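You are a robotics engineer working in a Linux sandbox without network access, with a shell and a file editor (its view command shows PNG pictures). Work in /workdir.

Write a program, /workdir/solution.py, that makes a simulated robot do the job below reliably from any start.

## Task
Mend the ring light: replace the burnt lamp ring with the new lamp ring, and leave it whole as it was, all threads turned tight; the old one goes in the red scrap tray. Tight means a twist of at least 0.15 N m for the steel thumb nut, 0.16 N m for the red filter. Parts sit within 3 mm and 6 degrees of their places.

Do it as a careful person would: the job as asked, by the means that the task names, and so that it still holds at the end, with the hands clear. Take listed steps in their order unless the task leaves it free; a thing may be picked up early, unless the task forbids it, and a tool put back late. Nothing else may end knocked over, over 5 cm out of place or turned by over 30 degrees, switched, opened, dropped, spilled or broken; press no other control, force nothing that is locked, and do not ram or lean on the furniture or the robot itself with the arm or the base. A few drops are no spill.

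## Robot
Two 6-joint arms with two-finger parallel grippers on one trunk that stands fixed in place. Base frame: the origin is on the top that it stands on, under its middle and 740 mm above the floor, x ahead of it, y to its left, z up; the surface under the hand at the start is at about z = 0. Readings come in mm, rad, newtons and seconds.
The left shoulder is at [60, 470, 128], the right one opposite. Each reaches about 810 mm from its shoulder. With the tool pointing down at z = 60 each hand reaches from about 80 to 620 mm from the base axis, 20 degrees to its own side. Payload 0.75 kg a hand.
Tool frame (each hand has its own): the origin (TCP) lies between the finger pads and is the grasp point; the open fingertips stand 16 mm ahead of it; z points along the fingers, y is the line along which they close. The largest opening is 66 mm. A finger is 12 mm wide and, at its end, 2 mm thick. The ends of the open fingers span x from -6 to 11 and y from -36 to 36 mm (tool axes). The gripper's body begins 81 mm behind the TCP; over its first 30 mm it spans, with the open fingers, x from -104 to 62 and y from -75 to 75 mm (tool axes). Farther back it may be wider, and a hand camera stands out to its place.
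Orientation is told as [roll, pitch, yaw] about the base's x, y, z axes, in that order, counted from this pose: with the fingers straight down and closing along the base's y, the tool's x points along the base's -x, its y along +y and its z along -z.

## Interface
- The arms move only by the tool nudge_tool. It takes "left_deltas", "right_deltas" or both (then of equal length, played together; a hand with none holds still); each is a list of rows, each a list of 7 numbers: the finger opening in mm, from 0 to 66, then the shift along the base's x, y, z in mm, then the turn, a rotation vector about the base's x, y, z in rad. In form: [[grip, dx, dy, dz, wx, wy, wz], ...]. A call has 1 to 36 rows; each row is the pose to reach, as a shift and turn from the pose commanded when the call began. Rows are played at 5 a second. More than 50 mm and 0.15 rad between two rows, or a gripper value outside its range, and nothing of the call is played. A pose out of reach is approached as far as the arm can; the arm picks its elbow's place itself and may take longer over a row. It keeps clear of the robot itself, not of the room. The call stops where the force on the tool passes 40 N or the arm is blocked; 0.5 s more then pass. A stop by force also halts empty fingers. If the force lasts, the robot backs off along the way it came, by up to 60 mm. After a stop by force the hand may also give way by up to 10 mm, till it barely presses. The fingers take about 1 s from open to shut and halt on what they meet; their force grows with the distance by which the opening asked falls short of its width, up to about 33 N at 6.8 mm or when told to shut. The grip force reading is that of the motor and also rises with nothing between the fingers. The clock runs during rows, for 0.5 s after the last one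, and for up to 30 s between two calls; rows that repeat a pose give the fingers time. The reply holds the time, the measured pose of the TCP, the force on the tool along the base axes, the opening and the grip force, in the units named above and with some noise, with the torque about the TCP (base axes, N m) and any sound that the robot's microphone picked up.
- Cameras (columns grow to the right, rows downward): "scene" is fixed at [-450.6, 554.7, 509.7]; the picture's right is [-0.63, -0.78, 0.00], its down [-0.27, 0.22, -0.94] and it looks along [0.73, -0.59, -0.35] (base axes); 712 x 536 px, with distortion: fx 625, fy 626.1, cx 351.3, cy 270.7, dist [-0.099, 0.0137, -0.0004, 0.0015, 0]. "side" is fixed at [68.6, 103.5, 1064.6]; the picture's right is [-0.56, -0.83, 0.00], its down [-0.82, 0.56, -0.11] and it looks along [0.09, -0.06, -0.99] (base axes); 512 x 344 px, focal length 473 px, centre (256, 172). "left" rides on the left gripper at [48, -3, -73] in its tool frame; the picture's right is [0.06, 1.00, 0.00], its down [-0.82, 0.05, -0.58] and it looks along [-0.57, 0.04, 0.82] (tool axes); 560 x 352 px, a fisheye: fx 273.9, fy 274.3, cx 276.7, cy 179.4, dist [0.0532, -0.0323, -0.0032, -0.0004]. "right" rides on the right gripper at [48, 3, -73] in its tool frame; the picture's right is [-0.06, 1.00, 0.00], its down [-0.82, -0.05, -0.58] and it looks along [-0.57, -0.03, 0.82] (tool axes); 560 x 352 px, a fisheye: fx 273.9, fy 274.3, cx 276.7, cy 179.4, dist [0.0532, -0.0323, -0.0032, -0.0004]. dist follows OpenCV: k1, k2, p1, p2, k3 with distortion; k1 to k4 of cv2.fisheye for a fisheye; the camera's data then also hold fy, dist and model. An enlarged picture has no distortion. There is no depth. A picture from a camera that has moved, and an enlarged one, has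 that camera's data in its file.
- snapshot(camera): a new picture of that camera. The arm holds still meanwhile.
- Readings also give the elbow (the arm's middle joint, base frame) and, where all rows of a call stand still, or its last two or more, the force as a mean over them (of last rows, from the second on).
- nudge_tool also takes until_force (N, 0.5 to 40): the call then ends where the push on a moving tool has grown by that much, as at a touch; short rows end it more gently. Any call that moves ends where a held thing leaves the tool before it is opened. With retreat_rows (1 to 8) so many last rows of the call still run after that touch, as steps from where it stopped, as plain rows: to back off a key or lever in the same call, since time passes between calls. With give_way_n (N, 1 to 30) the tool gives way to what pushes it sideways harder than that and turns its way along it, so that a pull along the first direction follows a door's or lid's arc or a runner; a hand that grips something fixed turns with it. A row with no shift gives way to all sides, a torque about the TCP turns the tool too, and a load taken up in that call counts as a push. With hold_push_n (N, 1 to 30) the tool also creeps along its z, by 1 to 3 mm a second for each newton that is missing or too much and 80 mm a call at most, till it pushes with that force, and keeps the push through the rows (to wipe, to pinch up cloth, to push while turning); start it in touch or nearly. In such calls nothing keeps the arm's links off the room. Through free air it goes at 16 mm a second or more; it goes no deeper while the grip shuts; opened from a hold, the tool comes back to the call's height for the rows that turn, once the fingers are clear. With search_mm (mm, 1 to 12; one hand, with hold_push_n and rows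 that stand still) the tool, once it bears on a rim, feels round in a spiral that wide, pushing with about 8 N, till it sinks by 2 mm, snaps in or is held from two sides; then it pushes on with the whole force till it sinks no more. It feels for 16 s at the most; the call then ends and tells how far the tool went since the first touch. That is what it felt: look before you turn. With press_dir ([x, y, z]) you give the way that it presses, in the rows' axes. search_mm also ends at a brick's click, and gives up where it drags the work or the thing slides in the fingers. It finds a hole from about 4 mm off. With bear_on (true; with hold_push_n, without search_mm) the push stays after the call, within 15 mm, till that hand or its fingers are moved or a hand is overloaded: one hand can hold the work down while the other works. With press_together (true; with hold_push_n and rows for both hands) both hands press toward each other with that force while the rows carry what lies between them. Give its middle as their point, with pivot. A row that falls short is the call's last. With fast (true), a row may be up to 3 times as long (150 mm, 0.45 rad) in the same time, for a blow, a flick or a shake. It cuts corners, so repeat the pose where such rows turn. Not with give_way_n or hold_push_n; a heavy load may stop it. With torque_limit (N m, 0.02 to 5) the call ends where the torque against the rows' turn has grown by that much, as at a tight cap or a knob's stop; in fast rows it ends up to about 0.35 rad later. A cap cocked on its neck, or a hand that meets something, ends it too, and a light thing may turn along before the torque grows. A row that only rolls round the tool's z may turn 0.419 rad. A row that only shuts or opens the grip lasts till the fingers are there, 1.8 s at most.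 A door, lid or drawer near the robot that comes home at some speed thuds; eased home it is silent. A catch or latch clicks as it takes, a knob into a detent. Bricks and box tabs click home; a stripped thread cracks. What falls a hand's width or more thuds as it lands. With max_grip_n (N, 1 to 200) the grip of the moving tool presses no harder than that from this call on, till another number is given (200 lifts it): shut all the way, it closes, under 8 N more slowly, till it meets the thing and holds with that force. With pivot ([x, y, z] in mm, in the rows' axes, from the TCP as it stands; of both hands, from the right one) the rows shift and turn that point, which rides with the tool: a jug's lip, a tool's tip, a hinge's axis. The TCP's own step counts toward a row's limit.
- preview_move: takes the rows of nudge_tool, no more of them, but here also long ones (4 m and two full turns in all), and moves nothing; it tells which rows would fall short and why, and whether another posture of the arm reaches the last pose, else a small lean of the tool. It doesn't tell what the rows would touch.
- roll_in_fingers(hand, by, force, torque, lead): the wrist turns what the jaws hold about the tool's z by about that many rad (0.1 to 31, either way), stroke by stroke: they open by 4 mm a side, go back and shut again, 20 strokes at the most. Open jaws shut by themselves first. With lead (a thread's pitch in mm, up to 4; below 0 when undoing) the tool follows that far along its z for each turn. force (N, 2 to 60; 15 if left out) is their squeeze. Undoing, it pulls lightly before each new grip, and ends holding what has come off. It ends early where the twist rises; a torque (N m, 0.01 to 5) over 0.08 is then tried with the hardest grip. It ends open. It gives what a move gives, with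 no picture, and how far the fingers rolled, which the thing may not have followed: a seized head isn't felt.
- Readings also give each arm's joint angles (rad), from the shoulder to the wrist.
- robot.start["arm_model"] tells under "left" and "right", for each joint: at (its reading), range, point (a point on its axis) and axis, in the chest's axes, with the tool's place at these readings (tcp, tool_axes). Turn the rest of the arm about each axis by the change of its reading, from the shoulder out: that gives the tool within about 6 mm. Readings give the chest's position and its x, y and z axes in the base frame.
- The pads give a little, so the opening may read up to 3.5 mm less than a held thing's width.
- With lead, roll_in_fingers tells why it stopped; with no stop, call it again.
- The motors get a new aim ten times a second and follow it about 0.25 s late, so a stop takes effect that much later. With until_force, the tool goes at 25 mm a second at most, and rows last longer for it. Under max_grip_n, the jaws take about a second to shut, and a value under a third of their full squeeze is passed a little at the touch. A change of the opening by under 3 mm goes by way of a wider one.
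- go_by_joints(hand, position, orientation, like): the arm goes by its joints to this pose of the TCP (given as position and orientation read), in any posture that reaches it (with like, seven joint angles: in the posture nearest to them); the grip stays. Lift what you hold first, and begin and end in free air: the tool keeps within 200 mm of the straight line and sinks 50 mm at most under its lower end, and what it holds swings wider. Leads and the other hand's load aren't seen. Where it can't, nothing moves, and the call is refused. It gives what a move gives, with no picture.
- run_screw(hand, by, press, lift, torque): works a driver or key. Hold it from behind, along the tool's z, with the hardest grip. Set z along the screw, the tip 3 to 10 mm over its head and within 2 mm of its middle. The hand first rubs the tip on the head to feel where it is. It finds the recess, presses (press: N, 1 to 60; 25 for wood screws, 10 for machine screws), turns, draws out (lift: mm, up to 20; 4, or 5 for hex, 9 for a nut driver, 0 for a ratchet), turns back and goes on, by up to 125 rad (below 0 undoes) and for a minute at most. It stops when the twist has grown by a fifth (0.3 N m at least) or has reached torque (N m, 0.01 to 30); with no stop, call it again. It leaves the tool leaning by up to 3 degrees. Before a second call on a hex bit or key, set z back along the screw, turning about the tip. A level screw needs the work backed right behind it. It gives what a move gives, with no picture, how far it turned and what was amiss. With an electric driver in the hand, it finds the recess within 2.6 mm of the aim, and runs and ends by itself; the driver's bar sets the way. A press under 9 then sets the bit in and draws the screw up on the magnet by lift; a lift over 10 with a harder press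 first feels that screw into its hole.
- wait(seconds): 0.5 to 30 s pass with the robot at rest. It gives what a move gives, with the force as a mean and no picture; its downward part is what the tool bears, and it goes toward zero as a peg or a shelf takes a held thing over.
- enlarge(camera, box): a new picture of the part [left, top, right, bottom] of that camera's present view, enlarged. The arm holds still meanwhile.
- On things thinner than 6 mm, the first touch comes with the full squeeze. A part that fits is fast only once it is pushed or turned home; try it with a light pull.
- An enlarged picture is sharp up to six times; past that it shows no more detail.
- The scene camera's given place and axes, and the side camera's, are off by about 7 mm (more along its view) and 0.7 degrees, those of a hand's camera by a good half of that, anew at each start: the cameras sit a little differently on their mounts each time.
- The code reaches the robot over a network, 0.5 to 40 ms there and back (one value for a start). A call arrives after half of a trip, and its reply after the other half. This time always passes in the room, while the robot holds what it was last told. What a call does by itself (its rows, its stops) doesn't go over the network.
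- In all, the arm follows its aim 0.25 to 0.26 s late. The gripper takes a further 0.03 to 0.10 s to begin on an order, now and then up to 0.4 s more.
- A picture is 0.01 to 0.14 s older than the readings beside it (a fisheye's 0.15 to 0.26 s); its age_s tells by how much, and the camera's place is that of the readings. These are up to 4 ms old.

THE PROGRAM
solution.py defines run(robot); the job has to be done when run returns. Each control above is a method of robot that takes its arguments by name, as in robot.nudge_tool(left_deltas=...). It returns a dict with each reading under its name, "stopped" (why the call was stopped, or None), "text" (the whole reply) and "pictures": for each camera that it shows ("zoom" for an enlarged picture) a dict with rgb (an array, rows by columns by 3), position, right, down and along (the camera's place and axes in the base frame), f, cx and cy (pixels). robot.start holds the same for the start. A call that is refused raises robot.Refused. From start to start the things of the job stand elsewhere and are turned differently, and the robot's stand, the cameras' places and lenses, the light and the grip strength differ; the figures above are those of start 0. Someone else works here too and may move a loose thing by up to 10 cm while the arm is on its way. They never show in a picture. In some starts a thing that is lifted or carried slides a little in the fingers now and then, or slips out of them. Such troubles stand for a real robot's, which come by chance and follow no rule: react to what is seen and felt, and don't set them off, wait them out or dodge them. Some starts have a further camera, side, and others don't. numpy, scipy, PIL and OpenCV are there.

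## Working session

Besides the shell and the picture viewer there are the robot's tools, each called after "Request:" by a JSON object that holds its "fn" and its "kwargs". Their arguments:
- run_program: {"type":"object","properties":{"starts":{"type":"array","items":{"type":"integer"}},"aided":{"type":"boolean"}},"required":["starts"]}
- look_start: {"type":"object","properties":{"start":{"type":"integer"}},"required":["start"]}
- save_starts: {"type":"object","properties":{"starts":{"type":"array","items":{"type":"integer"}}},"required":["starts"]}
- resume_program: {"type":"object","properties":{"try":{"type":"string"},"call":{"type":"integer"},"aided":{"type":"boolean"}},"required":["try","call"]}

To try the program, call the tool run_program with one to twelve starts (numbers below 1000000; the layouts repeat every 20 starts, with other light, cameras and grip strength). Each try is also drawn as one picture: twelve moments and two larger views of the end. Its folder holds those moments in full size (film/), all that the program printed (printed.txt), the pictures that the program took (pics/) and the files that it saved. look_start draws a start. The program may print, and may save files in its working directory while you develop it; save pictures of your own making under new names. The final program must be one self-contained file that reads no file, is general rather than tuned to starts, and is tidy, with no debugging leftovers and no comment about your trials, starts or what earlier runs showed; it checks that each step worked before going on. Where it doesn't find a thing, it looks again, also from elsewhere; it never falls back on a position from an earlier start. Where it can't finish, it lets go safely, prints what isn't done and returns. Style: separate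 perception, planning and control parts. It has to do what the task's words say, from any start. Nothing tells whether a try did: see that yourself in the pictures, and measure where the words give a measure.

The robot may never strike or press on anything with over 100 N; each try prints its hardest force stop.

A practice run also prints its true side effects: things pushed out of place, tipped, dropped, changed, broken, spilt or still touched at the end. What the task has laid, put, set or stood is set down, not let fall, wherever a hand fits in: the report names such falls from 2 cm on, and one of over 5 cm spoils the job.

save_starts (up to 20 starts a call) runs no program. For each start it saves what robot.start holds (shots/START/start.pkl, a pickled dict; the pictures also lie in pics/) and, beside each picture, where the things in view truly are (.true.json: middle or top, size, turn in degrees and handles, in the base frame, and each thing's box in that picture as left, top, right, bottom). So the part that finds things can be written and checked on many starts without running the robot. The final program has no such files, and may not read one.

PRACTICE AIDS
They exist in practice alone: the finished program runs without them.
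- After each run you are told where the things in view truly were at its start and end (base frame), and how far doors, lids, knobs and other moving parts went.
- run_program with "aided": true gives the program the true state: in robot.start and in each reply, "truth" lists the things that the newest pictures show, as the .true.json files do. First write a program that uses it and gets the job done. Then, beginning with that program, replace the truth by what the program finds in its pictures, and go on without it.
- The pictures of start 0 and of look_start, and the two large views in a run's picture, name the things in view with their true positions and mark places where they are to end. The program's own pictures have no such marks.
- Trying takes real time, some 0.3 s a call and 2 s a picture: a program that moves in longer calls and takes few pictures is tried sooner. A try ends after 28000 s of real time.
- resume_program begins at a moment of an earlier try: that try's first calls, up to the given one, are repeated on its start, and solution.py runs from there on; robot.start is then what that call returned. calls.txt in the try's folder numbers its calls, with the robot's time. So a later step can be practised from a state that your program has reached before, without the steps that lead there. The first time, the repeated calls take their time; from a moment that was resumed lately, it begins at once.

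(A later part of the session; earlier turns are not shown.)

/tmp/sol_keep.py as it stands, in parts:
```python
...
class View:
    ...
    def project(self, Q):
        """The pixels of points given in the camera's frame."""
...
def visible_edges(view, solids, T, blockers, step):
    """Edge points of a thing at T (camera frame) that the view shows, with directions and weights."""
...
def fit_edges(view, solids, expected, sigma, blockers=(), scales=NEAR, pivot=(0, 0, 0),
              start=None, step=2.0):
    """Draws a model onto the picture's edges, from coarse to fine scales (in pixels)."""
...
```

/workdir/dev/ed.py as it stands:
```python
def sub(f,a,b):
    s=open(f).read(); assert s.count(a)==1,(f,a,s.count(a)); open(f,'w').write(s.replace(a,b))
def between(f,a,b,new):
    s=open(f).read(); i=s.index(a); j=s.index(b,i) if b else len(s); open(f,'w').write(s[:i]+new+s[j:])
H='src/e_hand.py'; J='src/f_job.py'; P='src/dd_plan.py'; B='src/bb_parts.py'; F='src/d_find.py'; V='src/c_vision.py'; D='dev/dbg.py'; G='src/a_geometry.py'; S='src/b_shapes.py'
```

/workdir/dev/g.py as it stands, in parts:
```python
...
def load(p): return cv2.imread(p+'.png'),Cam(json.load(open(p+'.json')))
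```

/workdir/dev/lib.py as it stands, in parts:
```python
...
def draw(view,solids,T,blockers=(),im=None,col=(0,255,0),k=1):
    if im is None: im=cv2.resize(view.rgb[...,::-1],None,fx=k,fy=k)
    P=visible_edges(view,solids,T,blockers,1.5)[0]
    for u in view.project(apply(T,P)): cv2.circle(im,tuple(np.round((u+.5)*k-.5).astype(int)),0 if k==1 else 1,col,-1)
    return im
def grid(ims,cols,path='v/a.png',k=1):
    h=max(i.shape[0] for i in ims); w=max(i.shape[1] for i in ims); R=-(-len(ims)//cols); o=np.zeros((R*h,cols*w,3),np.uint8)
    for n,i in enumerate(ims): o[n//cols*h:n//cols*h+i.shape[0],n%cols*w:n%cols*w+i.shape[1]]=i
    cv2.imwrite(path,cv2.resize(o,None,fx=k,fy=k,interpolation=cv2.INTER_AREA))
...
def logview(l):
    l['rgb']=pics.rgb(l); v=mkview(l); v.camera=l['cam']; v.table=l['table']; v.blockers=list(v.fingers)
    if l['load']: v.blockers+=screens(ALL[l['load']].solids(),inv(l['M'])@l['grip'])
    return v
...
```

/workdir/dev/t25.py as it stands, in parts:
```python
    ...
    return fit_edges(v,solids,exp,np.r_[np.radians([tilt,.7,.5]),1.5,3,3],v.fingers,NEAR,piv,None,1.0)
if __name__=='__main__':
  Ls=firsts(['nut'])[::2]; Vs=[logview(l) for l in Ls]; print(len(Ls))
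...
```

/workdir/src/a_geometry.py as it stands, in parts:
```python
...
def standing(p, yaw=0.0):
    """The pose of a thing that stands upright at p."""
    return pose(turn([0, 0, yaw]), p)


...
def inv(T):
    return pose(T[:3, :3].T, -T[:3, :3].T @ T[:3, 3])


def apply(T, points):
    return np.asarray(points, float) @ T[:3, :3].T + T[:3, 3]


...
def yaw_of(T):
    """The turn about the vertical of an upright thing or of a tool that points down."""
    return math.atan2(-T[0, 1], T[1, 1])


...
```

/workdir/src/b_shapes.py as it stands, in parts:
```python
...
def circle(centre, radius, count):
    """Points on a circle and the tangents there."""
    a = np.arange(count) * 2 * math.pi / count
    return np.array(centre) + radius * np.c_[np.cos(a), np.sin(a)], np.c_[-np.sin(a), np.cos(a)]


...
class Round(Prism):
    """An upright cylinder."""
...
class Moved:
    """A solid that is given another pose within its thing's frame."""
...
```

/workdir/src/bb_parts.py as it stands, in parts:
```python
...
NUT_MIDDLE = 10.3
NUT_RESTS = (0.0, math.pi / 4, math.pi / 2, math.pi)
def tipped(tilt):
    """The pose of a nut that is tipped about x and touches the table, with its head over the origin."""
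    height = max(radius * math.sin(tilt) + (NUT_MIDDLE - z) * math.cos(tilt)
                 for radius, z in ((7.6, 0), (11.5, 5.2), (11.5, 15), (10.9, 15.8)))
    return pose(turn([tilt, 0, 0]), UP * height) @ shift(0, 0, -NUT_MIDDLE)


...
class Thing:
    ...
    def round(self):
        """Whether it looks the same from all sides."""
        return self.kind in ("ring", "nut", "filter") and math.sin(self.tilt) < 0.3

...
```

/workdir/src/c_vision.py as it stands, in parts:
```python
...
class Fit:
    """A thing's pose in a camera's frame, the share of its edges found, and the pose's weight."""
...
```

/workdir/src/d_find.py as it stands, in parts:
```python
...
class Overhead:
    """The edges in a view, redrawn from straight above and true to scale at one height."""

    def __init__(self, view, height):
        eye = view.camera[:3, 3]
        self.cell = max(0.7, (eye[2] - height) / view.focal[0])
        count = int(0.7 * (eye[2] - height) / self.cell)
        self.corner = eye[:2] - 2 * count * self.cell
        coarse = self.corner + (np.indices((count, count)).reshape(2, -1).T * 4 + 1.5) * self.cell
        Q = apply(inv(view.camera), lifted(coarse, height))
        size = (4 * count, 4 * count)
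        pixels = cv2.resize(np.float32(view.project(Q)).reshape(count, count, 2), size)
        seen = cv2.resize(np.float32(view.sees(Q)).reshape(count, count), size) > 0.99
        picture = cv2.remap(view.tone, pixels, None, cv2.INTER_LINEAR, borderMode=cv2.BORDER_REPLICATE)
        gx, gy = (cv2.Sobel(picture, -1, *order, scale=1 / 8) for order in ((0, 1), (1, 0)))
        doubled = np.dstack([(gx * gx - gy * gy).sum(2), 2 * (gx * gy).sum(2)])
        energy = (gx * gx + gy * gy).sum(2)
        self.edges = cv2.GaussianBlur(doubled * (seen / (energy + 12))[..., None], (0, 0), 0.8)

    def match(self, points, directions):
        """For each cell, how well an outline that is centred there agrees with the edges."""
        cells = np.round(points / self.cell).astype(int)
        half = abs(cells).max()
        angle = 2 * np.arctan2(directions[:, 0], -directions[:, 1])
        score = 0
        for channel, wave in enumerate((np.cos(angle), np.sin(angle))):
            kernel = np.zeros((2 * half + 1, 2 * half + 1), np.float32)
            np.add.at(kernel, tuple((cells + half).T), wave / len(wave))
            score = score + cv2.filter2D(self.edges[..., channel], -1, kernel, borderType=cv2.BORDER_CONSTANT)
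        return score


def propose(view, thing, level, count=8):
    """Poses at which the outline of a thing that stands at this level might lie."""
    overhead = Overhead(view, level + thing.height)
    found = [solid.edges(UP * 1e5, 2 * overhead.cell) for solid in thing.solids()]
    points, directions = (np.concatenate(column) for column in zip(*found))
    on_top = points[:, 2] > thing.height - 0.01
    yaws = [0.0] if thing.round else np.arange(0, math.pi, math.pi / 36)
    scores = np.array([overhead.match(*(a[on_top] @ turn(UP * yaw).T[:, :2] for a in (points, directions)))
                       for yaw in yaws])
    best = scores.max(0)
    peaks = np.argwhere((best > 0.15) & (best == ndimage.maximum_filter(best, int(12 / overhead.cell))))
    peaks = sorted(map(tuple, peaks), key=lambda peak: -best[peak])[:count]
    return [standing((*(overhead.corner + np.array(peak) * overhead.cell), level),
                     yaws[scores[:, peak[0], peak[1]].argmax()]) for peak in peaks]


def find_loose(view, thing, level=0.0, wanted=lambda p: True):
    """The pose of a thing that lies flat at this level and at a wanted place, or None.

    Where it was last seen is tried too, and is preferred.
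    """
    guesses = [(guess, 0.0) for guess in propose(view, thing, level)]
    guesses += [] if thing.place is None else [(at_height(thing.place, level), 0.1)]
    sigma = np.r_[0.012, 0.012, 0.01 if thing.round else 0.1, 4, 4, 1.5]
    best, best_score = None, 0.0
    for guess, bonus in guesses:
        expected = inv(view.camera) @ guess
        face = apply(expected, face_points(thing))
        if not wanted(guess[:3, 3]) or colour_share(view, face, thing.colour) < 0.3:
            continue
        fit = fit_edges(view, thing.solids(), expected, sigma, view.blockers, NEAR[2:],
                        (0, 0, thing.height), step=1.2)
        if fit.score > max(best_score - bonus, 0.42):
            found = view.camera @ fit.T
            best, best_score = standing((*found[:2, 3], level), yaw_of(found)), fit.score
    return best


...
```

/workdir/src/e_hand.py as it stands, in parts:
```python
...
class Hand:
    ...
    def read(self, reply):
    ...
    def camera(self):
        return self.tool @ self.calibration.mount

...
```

```bash
cd /workdir; cat > dev/t49.py <<'E'
exec(open('/workdir/dev/lib.py').read())
import time
def lump(view, radius, near):
    overhead = Overhead(view, radius); n=int(2*radius/overhead.cell)
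    r = np.hypot(*np.mgrid[-n:n+1, -n:n+1])*overhead.cell
    inner, outer = r < 1.15 * radius, (r > 1.45 * radius) & (r < 2 * radius)
    s = cv2.filter2D(np.linalg.norm(overhead.edges, axis=2), -1, inner / inner.sum() - outer / outer.sum())
    g=overhead.corner+np.indices(s.shape).transpose(1,2,0)*overhead.cell
    s[np.linalg.norm(g-near,axis=2)>22]=-1
    return g[np.unravel_index(s.argmax(),s.shape)]
LIES=[(t,y) for t in NUT_RESTS for y in (np.arange(12)*math.pi/6 if 0<t<3 else [0])]
def solids(t):
    top=15.8
    S=[Round(11.5, HH, top - 0.8, weight=0.5),Round(10.9, top - 0.8, top, bore=4, foot=False),Round(7.3,0,HH,bore=4)]
    return [Moved(s,tipped(t)) for s in S]
HH=4.5
OUT=[]
for run in sys.argv[1:]:
    L=[l for l in pics.load(run) if 'nut' in l and not l['model']]
    for k in range(0,len(L),3):
        place,tilt=L[k]['nut']; R=[]; t0=time.time(); Y=[]; ims=[]
        for l in L[k:k+3]:
            v=logview(l); p=lump(v,11.5,place[:2,3]); r=[]; y=[]; FS=[]
            for t,yaw in LIES:
                f=fit_edges(v,solids(t),inv(v.camera)@standing((*p,0),yaw),np.r_[.02,.02,.25 if 0<t<3 else .01,3,3,3],v.blockers,(14,10,7,5,3,2),(0,0,10),step=1.2)
                r.append(f.score); y.append(yaw_of(v.camera@f.T)); FS.append(f)
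            R.append(r); Y.append(y)
        R=np.array(R); m=R.mean(0); b=m.argmax()
        per=[max(m[i] for i,(t,y) in enumerate(LIES) if t==u) for u in NUT_RESTS]
        print(run[4:],L[k]['n'],'t%.1f y%4.0f'%(tilt,np.degrees(yaw_of(place))),'-> t%.1f'%LIES[b][0],np.degrees(np.array(Y)[:,b]).round(),np.array(per),'single',[('%.1f'%LIES[r.argmax()][0],round(r.max(),2)) for r in R],'%.1fs'%(time.time()-t0))
E
python3 dev/t49.py 028_start104 028_start111 028_start116 028_start107
```

```text
start104 130 t1.6 y  90 -> t1.6 [94. 90. 90.] [0.34 0.39 0.51 0.33] single [('1.6', np.float64(0.4)), ('1.6', np.float64(0.6)), ('1.6', np.float64(0.56))] 4.9s
start104 168 t3.1 y-180 -> t0.0 [-0.  0.  0.] [0.7  0.52 0.43 0.49] single [('0.0', np.float64(0.72)), ('0.0', np.float64(0.71)), ('0.0', np.float64(0.67))] 3.9s
start104 206 t1.6 y  90 -> t1.6 [93. 89. 90.] [0.33 0.35 0.5  0.33] single [('1.6', np.float64(0.4)), ('1.6', np.float64(0.53)), ('1.6', np.float64(0.56))] 3.9s
start104 253 t0.0 y   0 -> t1.6 [ 168. -171. -173.] [0.25 0.29 0.34 0.25] single [('1.6', np.float64(0.43)), ('1.6', np.float64(0.37)), ('1.6', np.float64(0.34))] 5.0s
start104 293 t0.8 y 144 -> t1.6 [-179. -169.  172.] [0.23 0.24 0.27 0.24] single [('1.6', np.float64(0.27)), ('0.8', np.float64(0.28)), ('1.6', np.float64(0.32))] 4.4s
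start111 148 t1.6 y  88 -> t1.6 [94. 92. 88.] [0.31 0.34 0.49 0.3 ] single [('1.6', np.float64(0.41)), ('1.6', np.float64(0.53)), ('1.6', np.float64(0.53))] 3.8s
start111 191 t3.1 y 179 -> t0.0 [-0.  0.  0.] [0.67 0.47 0.41 0.55] single [('0.0', np.float64(0.68)), ('0.0', np.float64(0.69)), ('3.1', np.float64(0.68))] 4.4s
start111 240 t1.6 y  87 -> t1.6 [92. 91. 88.] [0.29 0.33 0.49 0.31] single [('1.6', np.float64(0.4)), ('1.6', np.float64(0.55)), ('1.6', np.float64(0.52))] 4.4s
start111 292 t0.0 y  -1 -> t1.6 [ 167. -171. -176.] [0.23 0.3  0.33 0.26] single [('1.6', np.float64(0.36)), ('1.6', np.float64(0.31)), ('1.6', np.float64(0.38))] 4.3s
start111 343 t0.8 y 121 -> t1.6 [ 175. -177. -167.] [0.27 0.28 0.31 0.24] single [('1.6', np.float64(0.31)), ('1.6', np.float64(0.32)), ('1.6', np.float64(0.41))] 4.1s
start111 389 t0.0 y -21 -> t1.6 [ 167. -173. -178.] [0.25 0.3  0.32 0.26] single [('1.6', np.float64(0.38)), ('0.8', np.float64(0.31)), ('1.6', np.float64(0.32))] 4.0s
start116 131 t1.6 y 137 -> t1.6 [139. 135. 141.] [0.22 0.27 0.33 0.23] single [('1.6', np.float64(0.33)), ('0.8', np.float64(0.24)), ('1.6', np.float64(0.48))] 4.2s
start116 169 t3.1 y-179 -> t0.0 [ 0. -0. -0.] [0.67 0.46 0.42 0.54] single [('0.0', np.float64(0.71)), ('0.0', np.float64(0.68)), ('3.1', np.float64(0.7))] 3.9s
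start116 207 t1.6 y -41 -> t1.6 [-29. -42. -33.] [0.34 0.36 0.39 0.31] single [('0.8', np.float64(0.32)), ('1.6', np.float64(0.56)), ('1.6', np.float64(0.46))] 4.2s
start116 244 t0.0 y   2 -> t1.6 [ 167. -172.  176.] [0.21 0.28 0.32 0.23] single [('1.6', np.float64(0.35)), ('0.8', np.float64(0.27)), ('1.6', np.float64(0.36))] 4.3s
start107 132 t1.6 y 136 -> t1.6 [131. 136. 139.] [0.33 0.37 0.55 0.35] single [('1.6', np.float64(0.51)), ('1.6', np.float64(0.62)), ('1.6', np.float64(0.52))] 4.0s
start107 169 t3.1 y-179 -> t0.0 [-0.  0. -0.] [0.68 0.48 0.42 0.64] single [('0.0', np.float64(0.71)), ('3.1', np.float64(0.72)), ('3.1', np.float64(0.68))] 4.1s
start107 207 t1.6 y -44 -> t1.6 [136. 154. 159.] [0.33 0.35 0.37 0.3 ] single [('1.6', np.float64(0.4)), ('0.0', np.float64(0.4)), ('1.6', np.float64(0.41))] 3.7s
```

```bash
cd /workdir; cat > dev/t50.py <<'E'
s=open('/workdir/dev/t49.py').read(); exec(s[:s.index('OUT=[]')])
ims=[]
for run in sys.argv[1:]:
    L=[l for l in pics.load(run) if 'nut' in l and not l['model']]
    for l in L[::1]:
        place,tilt=l['nut']; tilt=min(NUT_RESTS,key=lambda t:abs(t-tilt))
        v=logview(l); p=lump(v,11.5,place[:2,3]); T0=inv(v.camera)@standing((*p,0),yaw_of(place))
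        f=fit_edges(v,solids(tilt),T0,np.r_[.02,.02,.25 if 0<tilt<3 else .01,3,3,3],v.blockers,(14,10,7,5,3,2),(0,0,10),step=1.2)
        im=draw(v,solids(tilt),f.T,k=2); u=(v.project(apply(f.T,[[0,0,10]]))[0]*2).astype(int); cv2.circle(im,tuple((v.project(apply(T0,[[0,0,11.5]]))[0]*2).astype(int)),3,(0,0,255),-1)
        im=cv2.getRectSubPix(im,(300,300),tuple(map(float,u))); cv2.putText(im,'%d t%.1f %.2f'%(l['n'],tilt,f.score),(2,14),0,.5,(0,255,255)); ims.append(im)
        print(l['n'],l['f'],l['c'],p-place[:2,3])
grid(ims,6,k=.8)
E
python3 dev/t50.py 028_start111
```

```text
148 [1089. 1089.] [287.4 589.3] [-1.81  2.5 ]
150 [1093. 1093.] [282.8 581.2] [-0.56  9.36]
152 [1092. 1092.] [287.4 581.2] [-1.6   1.25]
191 [1076.4 1076.4] [309.9 604.5] [-2.29  8.67]
193 [1081.2 1081.2] [318.9 593.1] [1.19 9.83]
195 [1087.1 1087.1] [278.3 593.3] [-2.44  2.88]
240 [1076.4 1076.4] [278.5 612.5] [-2.58  6.05]
242 [1085.1 1085.1] [283.1 597.2] [-0.02 14.93]
244 [1093. 1093.] [278.3 581.2] [-1.95  4.12]
292 [1101. 1101.] [283.2 565.5] [-2.64 11.01]
294 [1091. 1091.] [283.1 585.2] [ 1.93 13.47]
296 [1091. 1091.] [283.1 585.2] [-1.24 12.32]
343 [1100. 1100.] [269.3 565.5] [-2.29 10.41]
345 [1095. 1095.] [282.8 577.2] [ 0.15 13.09]
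347 [1092. 1092.] [287.4 581.2] [-2.55  9.59]
389 [1097. 1097.] [292.1 573.6] [-0.86 13.99]
391 [1093. 1093.] [282.8 581.2] [ 3.31 15.39]
393 [1091. 1091.] [283.1 585.2] [ 0.65 14.23]
```

View /workdir/v/a.png

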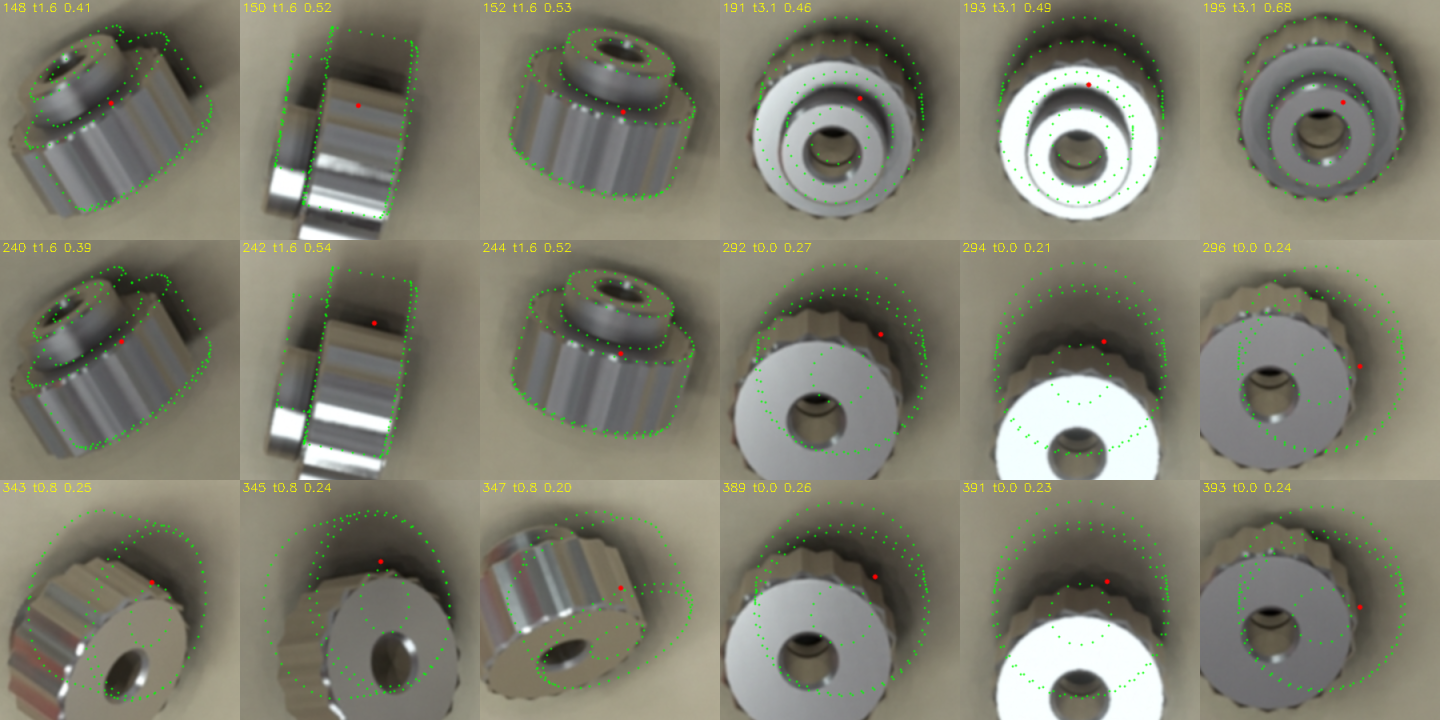

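```bash
cd /workdir; cp -r src /tmp/src_bak6; python3 - <<'E'
exec(open('dev/ed.py').read())
sub(F,'''    """The edges in a view, redrawn from straight above and true to scale at one height."""

    def __init__(self, view, height):
        eye = view.camera[:3, 3]
        self.cell = max(0.7, (eye[2] - height) / view.focal[0])
        count = int(0.7 * (eye[2] - height) / self.cell)
        self.corner = eye[:2] - 2 * count * self.cell
''','''    """The edges in a view, or near a place, redrawn from straight above and true to scale at one height."""

    def __init__(self, view, height, near=None):
        eye = view.camera[:3, 3]
        middle, reach, finest = (eye, 1.4 * (eye[2] - height), 0.7) if near is None else (near, 44, 0.45)
        self.cell = max(finest, (eye[2] - height) / view.focal[0])
        count = int(reach / 2 / self.cell)
        self.corner = middle[:2] - 2 * count * self.cell
''')
sub(F,'''        return score


def propose(view''','''        return score

    def peaks(self, scores, least, count):
        """The cells and the places of the highest peaks in a map of scores."""
        cells = np.argwhere((scores > least) & (scores == ndimage.maximum_filter(scores, int(12 / self.cell))))
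        cells = sorted(map(tuple, cells), key=lambda cell: -scores[cell])[:count]
        return [(cell, self.corner + np.array(cell) * self.cell) for cell in cells]


def propose(view''')
between(F,'''    best = scores.max(0)
''','''def find_loose''','''    return [standing((*p, level), yaws[scores[:, i, j].argmax()])
            for (i, j), p in overhead.peaks(scores.max(0), 0.15, count)]


''')
sub(B,"((7.6, 0), (11.5, 5.2), (11.5, 15), (10.9, 15.8))","((7.3, 0), (11.5, 4.6), (11.5, 15), (10.9, 15.8))")
E
cat > dev/t51.py <<'E'
exec(open('/workdir/dev/lib.py').read())
import time
LIES=[(t,y) for t in NUT_RESTS for y in (np.arange(12)*math.pi/6 if 0<t<3 else [0])]
HH=4.6; W=.5
def solids(t):
    top=15.8
    S=[Round(11.5, HH, top - 0.8, weight=W),Round(10.9, top - 0.8, top, bore=4, foot=False),Round(7.3,0,HH,bore=4,foot=True)]
    return [Moved(s,tipped(t)) for s in S]
def fit_lie(view, overhead, S, guess, rnd):
    eye=view.camera[:3,3]
    P,D,w=visible_edges(view,S,inv(view.camera)@guess,(),1.0)
    if len(P)<12: return Fit(inv(view.camera)@guess)
    def cast(P):
        rays=apply(guess,P)-eye
        return eye[:2]+rays[:,:2]*(NUT_MIDDLE-eye[2])/rays[:,2:]-guess[:2,3]
    pk=overhead.peaks(overhead.match(cast(P),cast(P+D)-cast(P)),-1,1)
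    start=standing((*pk[0][1],0),yaw_of(guess))
    return fit_edges(view,S,inv(view.camera)@start,np.r_[.02,.02,.01 if rnd else .25,2,2,3],view.blockers,(7,5,3,2),(0,0,10),step=1.2)
if __name__=='__main__':
  ims=[]
  for run in sys.argv[1:]:
    L=[l for l in pics.load(run) if 'nut' in l and not l['model']]
    for k in range(0,len(L),3):
        place,tilt=L[k]['nut']; R=[]; t0=time.time(); Y=[]; FF=[]
        for l in L[k:k+3]:
            v=logview(l); o=Overhead(v,NUT_MIDDLE,place[:3,3])
            FS=[fit_lie(v,o,solids(t),standing(place[:3,3],yaw),not 0<t<3) for t,yaw in LIES]
            R.append([f.score for f in FS]); Y.append([yaw_of(v.camera@f.T) for f in FS]); FF.append((v,FS,l))
        R=np.array(R); m=R.mean(0); b=m.argmax()
        for v,FS,l in FF:
            f=FS[b]; im=draw(v,solids(LIES[b][0]),f.T,k=2); u=(v.project(apply(f.T,[[0,0,10]]))[0]*2).astype(int)
            im=cv2.getRectSubPix(im,(300,300),tuple(map(float,u))); cv2.putText(im,'%d t%.1f %.2f'%(l['n'],LIES[b][0],f.score),(2,20),0,.8,(0,255,255),2); ims.append(im)
        per=[max(m[i] for i,(t,y) in enumerate(LIES) if t==u) for u in NUT_RESTS]
        print(run[4:],L[k]['n'],'t%.1f y%4.0f'%(tilt,np.degrees(yaw_of(place))),'-> t%.1f'%LIES[b][0],np.degrees(np.array(Y)[:,b]).round(),np.array(per),'single',' '.join('%.1f:%.2f'%(LIES[r.argmax()][0],r.max()) for r in R),'%.1fs'%(time.time()-t0))
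  grid(ims,9,k=.55)
E
python3 dev/t51.py 028_start104 028_start111 028_start116 028_start107
```

```text
start104 130 t1.6 y  90 -> t1.6 [91. 90. 90.] [0.33 0.39 0.54 0.34] single 1.6:0.51 1.6:0.57 1.6:0.54 3.1s
start104 168 t3.1 y-180 -> t3.1 [-0.  0. -0.] [0.7  0.58 0.44 0.76] single 3.1:0.78 3.1:0.78 3.1:0.73 3.0s
start104 206 t1.6 y  90 -> t1.6 [91. 89. 89.] [0.3  0.38 0.51 0.32] single 1.6:0.48 1.6:0.51 1.6:0.55 3.8s
start104 253 t0.0 y   0 -> t0.0 [-0.  0.  0.] [0.78 0.55 0.36 0.28] single 0.0:0.80 0.0:0.84 0.0:0.71 3.3s
start104 293 t0.8 y 144 -> t0.8 [145. 143. 146.] [0.4  0.71 0.31 0.26] single 0.8:0.66 0.8:0.74 0.8:0.72 3.0s
start111 148 t1.6 y  88 -> t1.6 [89. 92. 88.] [0.32 0.37 0.5  0.33] single 1.6:0.47 1.6:0.53 1.6:0.51 3.2s
start111 191 t3.1 y 179 -> t3.1 [-0.  0.  0.] [0.68 0.54 0.4  0.73] single 3.1:0.74 3.1:0.77 3.1:0.69 3.2s
start111 240 t1.6 y  87 -> t1.6 [88. 90. 88.] [0.32 0.36 0.51 0.29] single 1.6:0.46 1.6:0.56 1.6:0.51 3.4s
start111 292 t0.0 y  -1 -> t0.0 [-0. -0.  0.] [0.77 0.64 0.36 0.25] single 0.0:0.77 0.0:0.82 0.0:0.73 3.4s
start111 343 t0.8 y 121 -> t0.8 [120. 120. 119.] [0.32 0.65 0.32 0.28] single 0.8:0.68 0.8:0.70 0.8:0.58 3.6s
start111 389 t0.0 y -21 -> t0.0 [-0.  0.  0.] [0.77 0.55 0.36 0.26] single 0.0:0.78 0.0:0.82 0.0:0.71 3.6s
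start116 131 t1.6 y 137 -> t1.6 [-45. -37. -33.] [0.34 0.4  0.45 0.3 ] single 1.6:0.47 0.8:0.50 1.6:0.46 3.3s
start116 169 t3.1 y-179 -> t3.1 [-0.  0. -0.] [0.68 0.57 0.43 0.76] single 3.1:0.78 3.1:0.80 3.1:0.70 3.4s
start116 207 t1.6 y -41 -> t1.6 [-41. -43. -32.] [0.31 0.37 0.42 0.31] single 1.6:0.42 1.6:0.54 1.6:0.56 2.9s
start116 244 t0.0 y   2 -> t0.0 [-0.  0.  0.] [0.78 0.59 0.35 0.23] single 0.0:0.80 0.0:0.82 0.0:0.71 2.9s
start107 132 t1.6 y 136 -> t1.6 [130. 129. 135.] [0.34 0.42 0.46 0.35] single 1.6:0.53 0.8:0.49 1.6:0.45 3.3s
start107 169 t3.1 y-179 -> t3.1 [-0.  0.  0.] [0.68 0.53 0.43 0.74] single 3.1:0.75 3.1:0.79 3.1:0.69 3.4s
start107 207 t1.6 y -44 -> t1.6 [-46. -44. -29.] [0.28 0.38 0.5  0.33] single 1.6:0.53 1.6:0.56 1.6:0.58 3.2s
```

View /workdir/v/a.png

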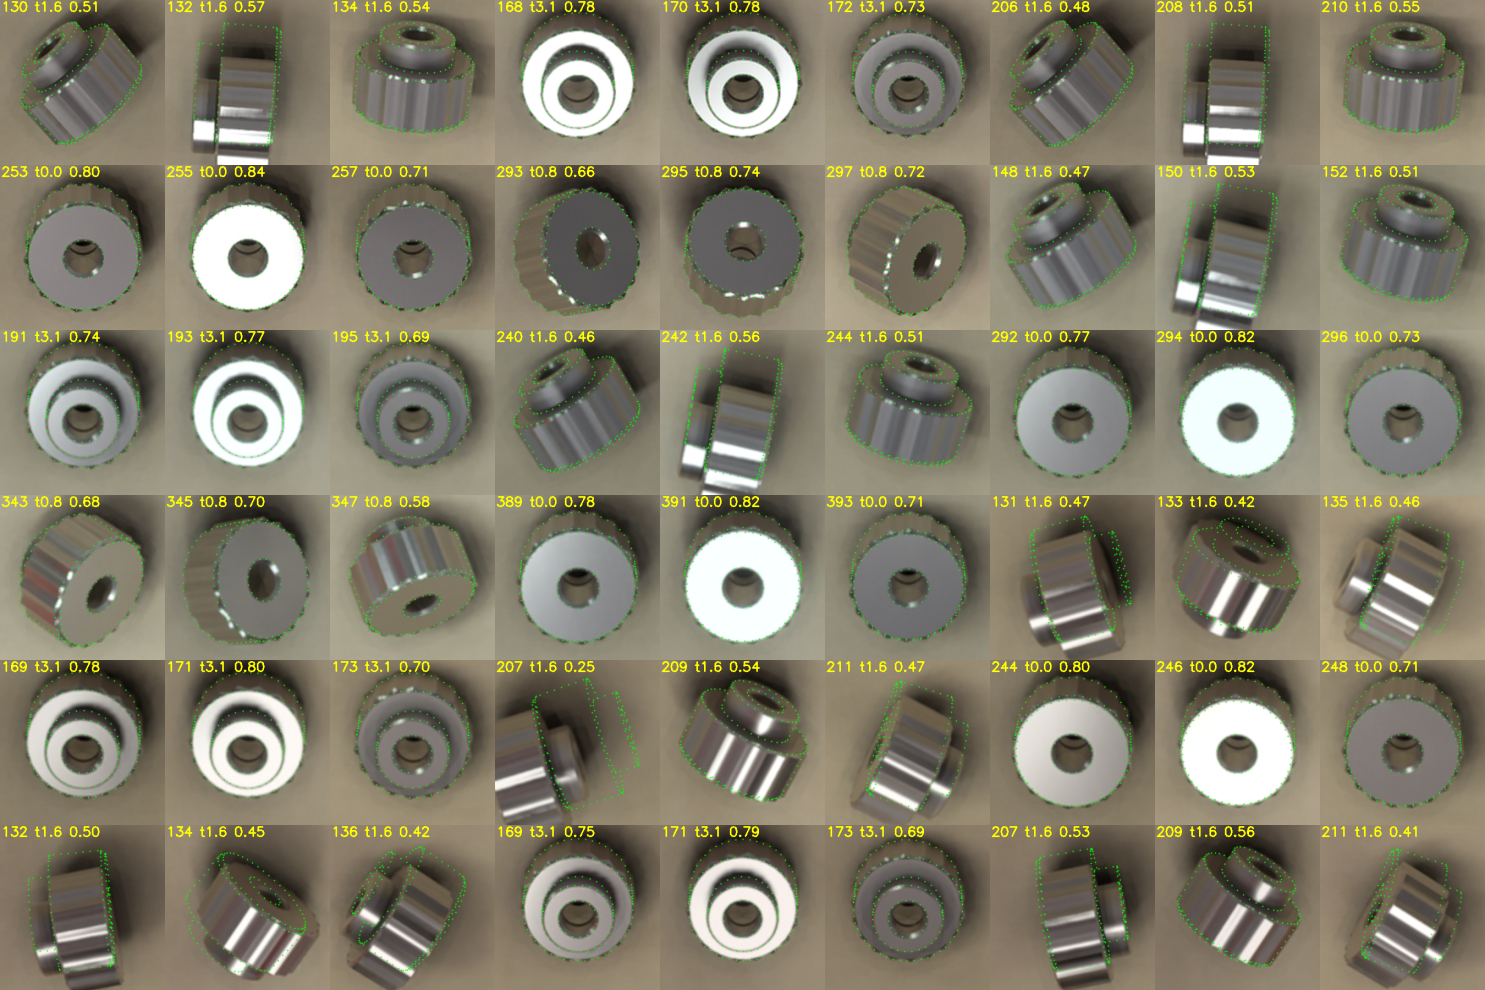

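```bash
cd /workdir; python3 - <<'E'
exec(open('dev/ed.py').read())
sub(F,'''        gx, gy = (cv2.Sobel(picture''','''        if near is not None:
            picture -= cv2.GaussianBlur(picture, (0, 0), 1 / self.cell)     # takes out soft shadows
        gx, gy = (cv2.Sobel(picture''')
s=open('dev/t51.py').read()
s=s.replace("    return fit_edges(view,S,inv(view.camera)@start,np.r_[.02,.02,.01 if rnd else .25,2,2,3],view.blockers,(7,5,3,2),(0,0,10),step=1.2)","    f=fit_edges(view,S,inv(view.camera)@start,np.r_[.02,.02,.01 if rnd else .25,2,2,3],view.blockers,(7,5,3,2),(0,0,10),step=1.2); f.score=(f.score-.25)*w.sum()/100; return f")
open('dev/t51.py','w').write(s)
E
python3 dev/t51.py 028_start104 028_start111 028_start116 028_start107
```

```text
start104 130 t1.6 y  90 -> t1.6 [91. 90. 90.] [0.14 0.23 0.59 0.14] single 1.6:0.55 1.6:0.65 1.6:0.59 4.1s
start104 168 t3.1 y-180 -> t3.1 [-0.  0. -0.] [0.71 0.54 0.37 0.83] single 3.1:0.87 3.1:0.85 3.1:0.78 2.8s
start104 206 t1.6 y  90 -> t1.6 [91. 90. 89.] [0.09 0.22 0.54 0.12] single 1.6:0.48 1.6:0.53 1.6:0.61 3.6s
start104 253 t0.0 y   0 -> t0.0 [-0. -0.  0.] [0.84 0.65 0.21 0.01] single 0.0:0.86 0.0:0.93 0.0:0.72 2.9s
start104 293 t0.8 y 144 -> t0.8 [147. 146. 147.] [0.31 0.73 0.18 0.07] single 0.8:0.66 0.8:0.78 0.8:0.77 3.2s
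start111 148 t1.6 y  88 -> t1.6 [89. 88. 88.] [0.07 0.2  0.59 0.12] single 1.6:0.47 1.6:0.77 1.6:0.53 3.1s
start111 191 t3.1 y 179 -> t3.1 [-0.  0.  0.] [0.68 0.45 0.28 0.78] single 3.1:0.79 3.1:0.84 3.1:0.70 3.0s
start111 240 t1.6 y  87 -> t1.6 [88. 88. 88.] [0.06 0.2  0.6  0.12] single 1.6:0.45 1.6:0.81 1.6:0.53 3.2s
start111 292 t0.0 y  -1 -> t0.0 [-0. -0.  0.] [0.83 0.6  0.19 0.01] single 0.0:0.82 0.0:0.90 0.0:0.75 3.0s
start111 343 t0.8 y 121 -> t0.8 [118. 117. 117.] [0.15 0.65 0.16 0.05] single 0.8:0.70 0.8:0.72 0.8:0.55 3.6s
start111 389 t0.0 y -21 -> t0.0 [-0.  0.  0.] [0.82 0.55 0.18 0.02] single 0.0:0.84 0.0:0.90 0.0:0.72 2.9s
start116 131 t1.6 y 137 -> t1.6 [119. 136. 136.] [0.16 0.28 0.52 0.17] single 1.6:0.59 1.6:0.66 1.6:0.64 3.0s
start116 169 t3.1 y-179 -> t3.1 [-0.  0. -0.] [0.68 0.5  0.34 0.83] single 3.1:0.87 3.1:0.89 3.1:0.74 2.9s
start116 207 t1.6 y -41 -> t1.6 [-40. -43. -33.] [0.15 0.22 0.3  0.18] single 1.6:0.32 1.6:0.59 1.6:0.51 3.2s
start116 244 t0.0 y   2 -> t0.0 [-0.  0.  0.] [0.83 0.67 0.19 0.01] single 0.0:0.87 0.0:0.89 0.0:0.72 2.8s
start107 132 t1.6 y 136 -> t1.6 [136. 140. 139.] [0.17 0.3  0.44 0.21] single 1.6:0.61 0.8:0.38 1.6:0.60 3.5s
start107 169 t3.1 y-179 -> t3.1 [-0.  0.  0.] [0.68 0.51 0.35 0.8 ] single 3.1:0.82 3.1:0.87 3.1:0.72 3.1s
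start107 207 t1.6 y -44 -> t1.6 [-41. -44. -29.] [0.21 0.22 0.39 0.16] single 1.6:0.28 1.6:0.66 1.6:0.56 3.0s
```

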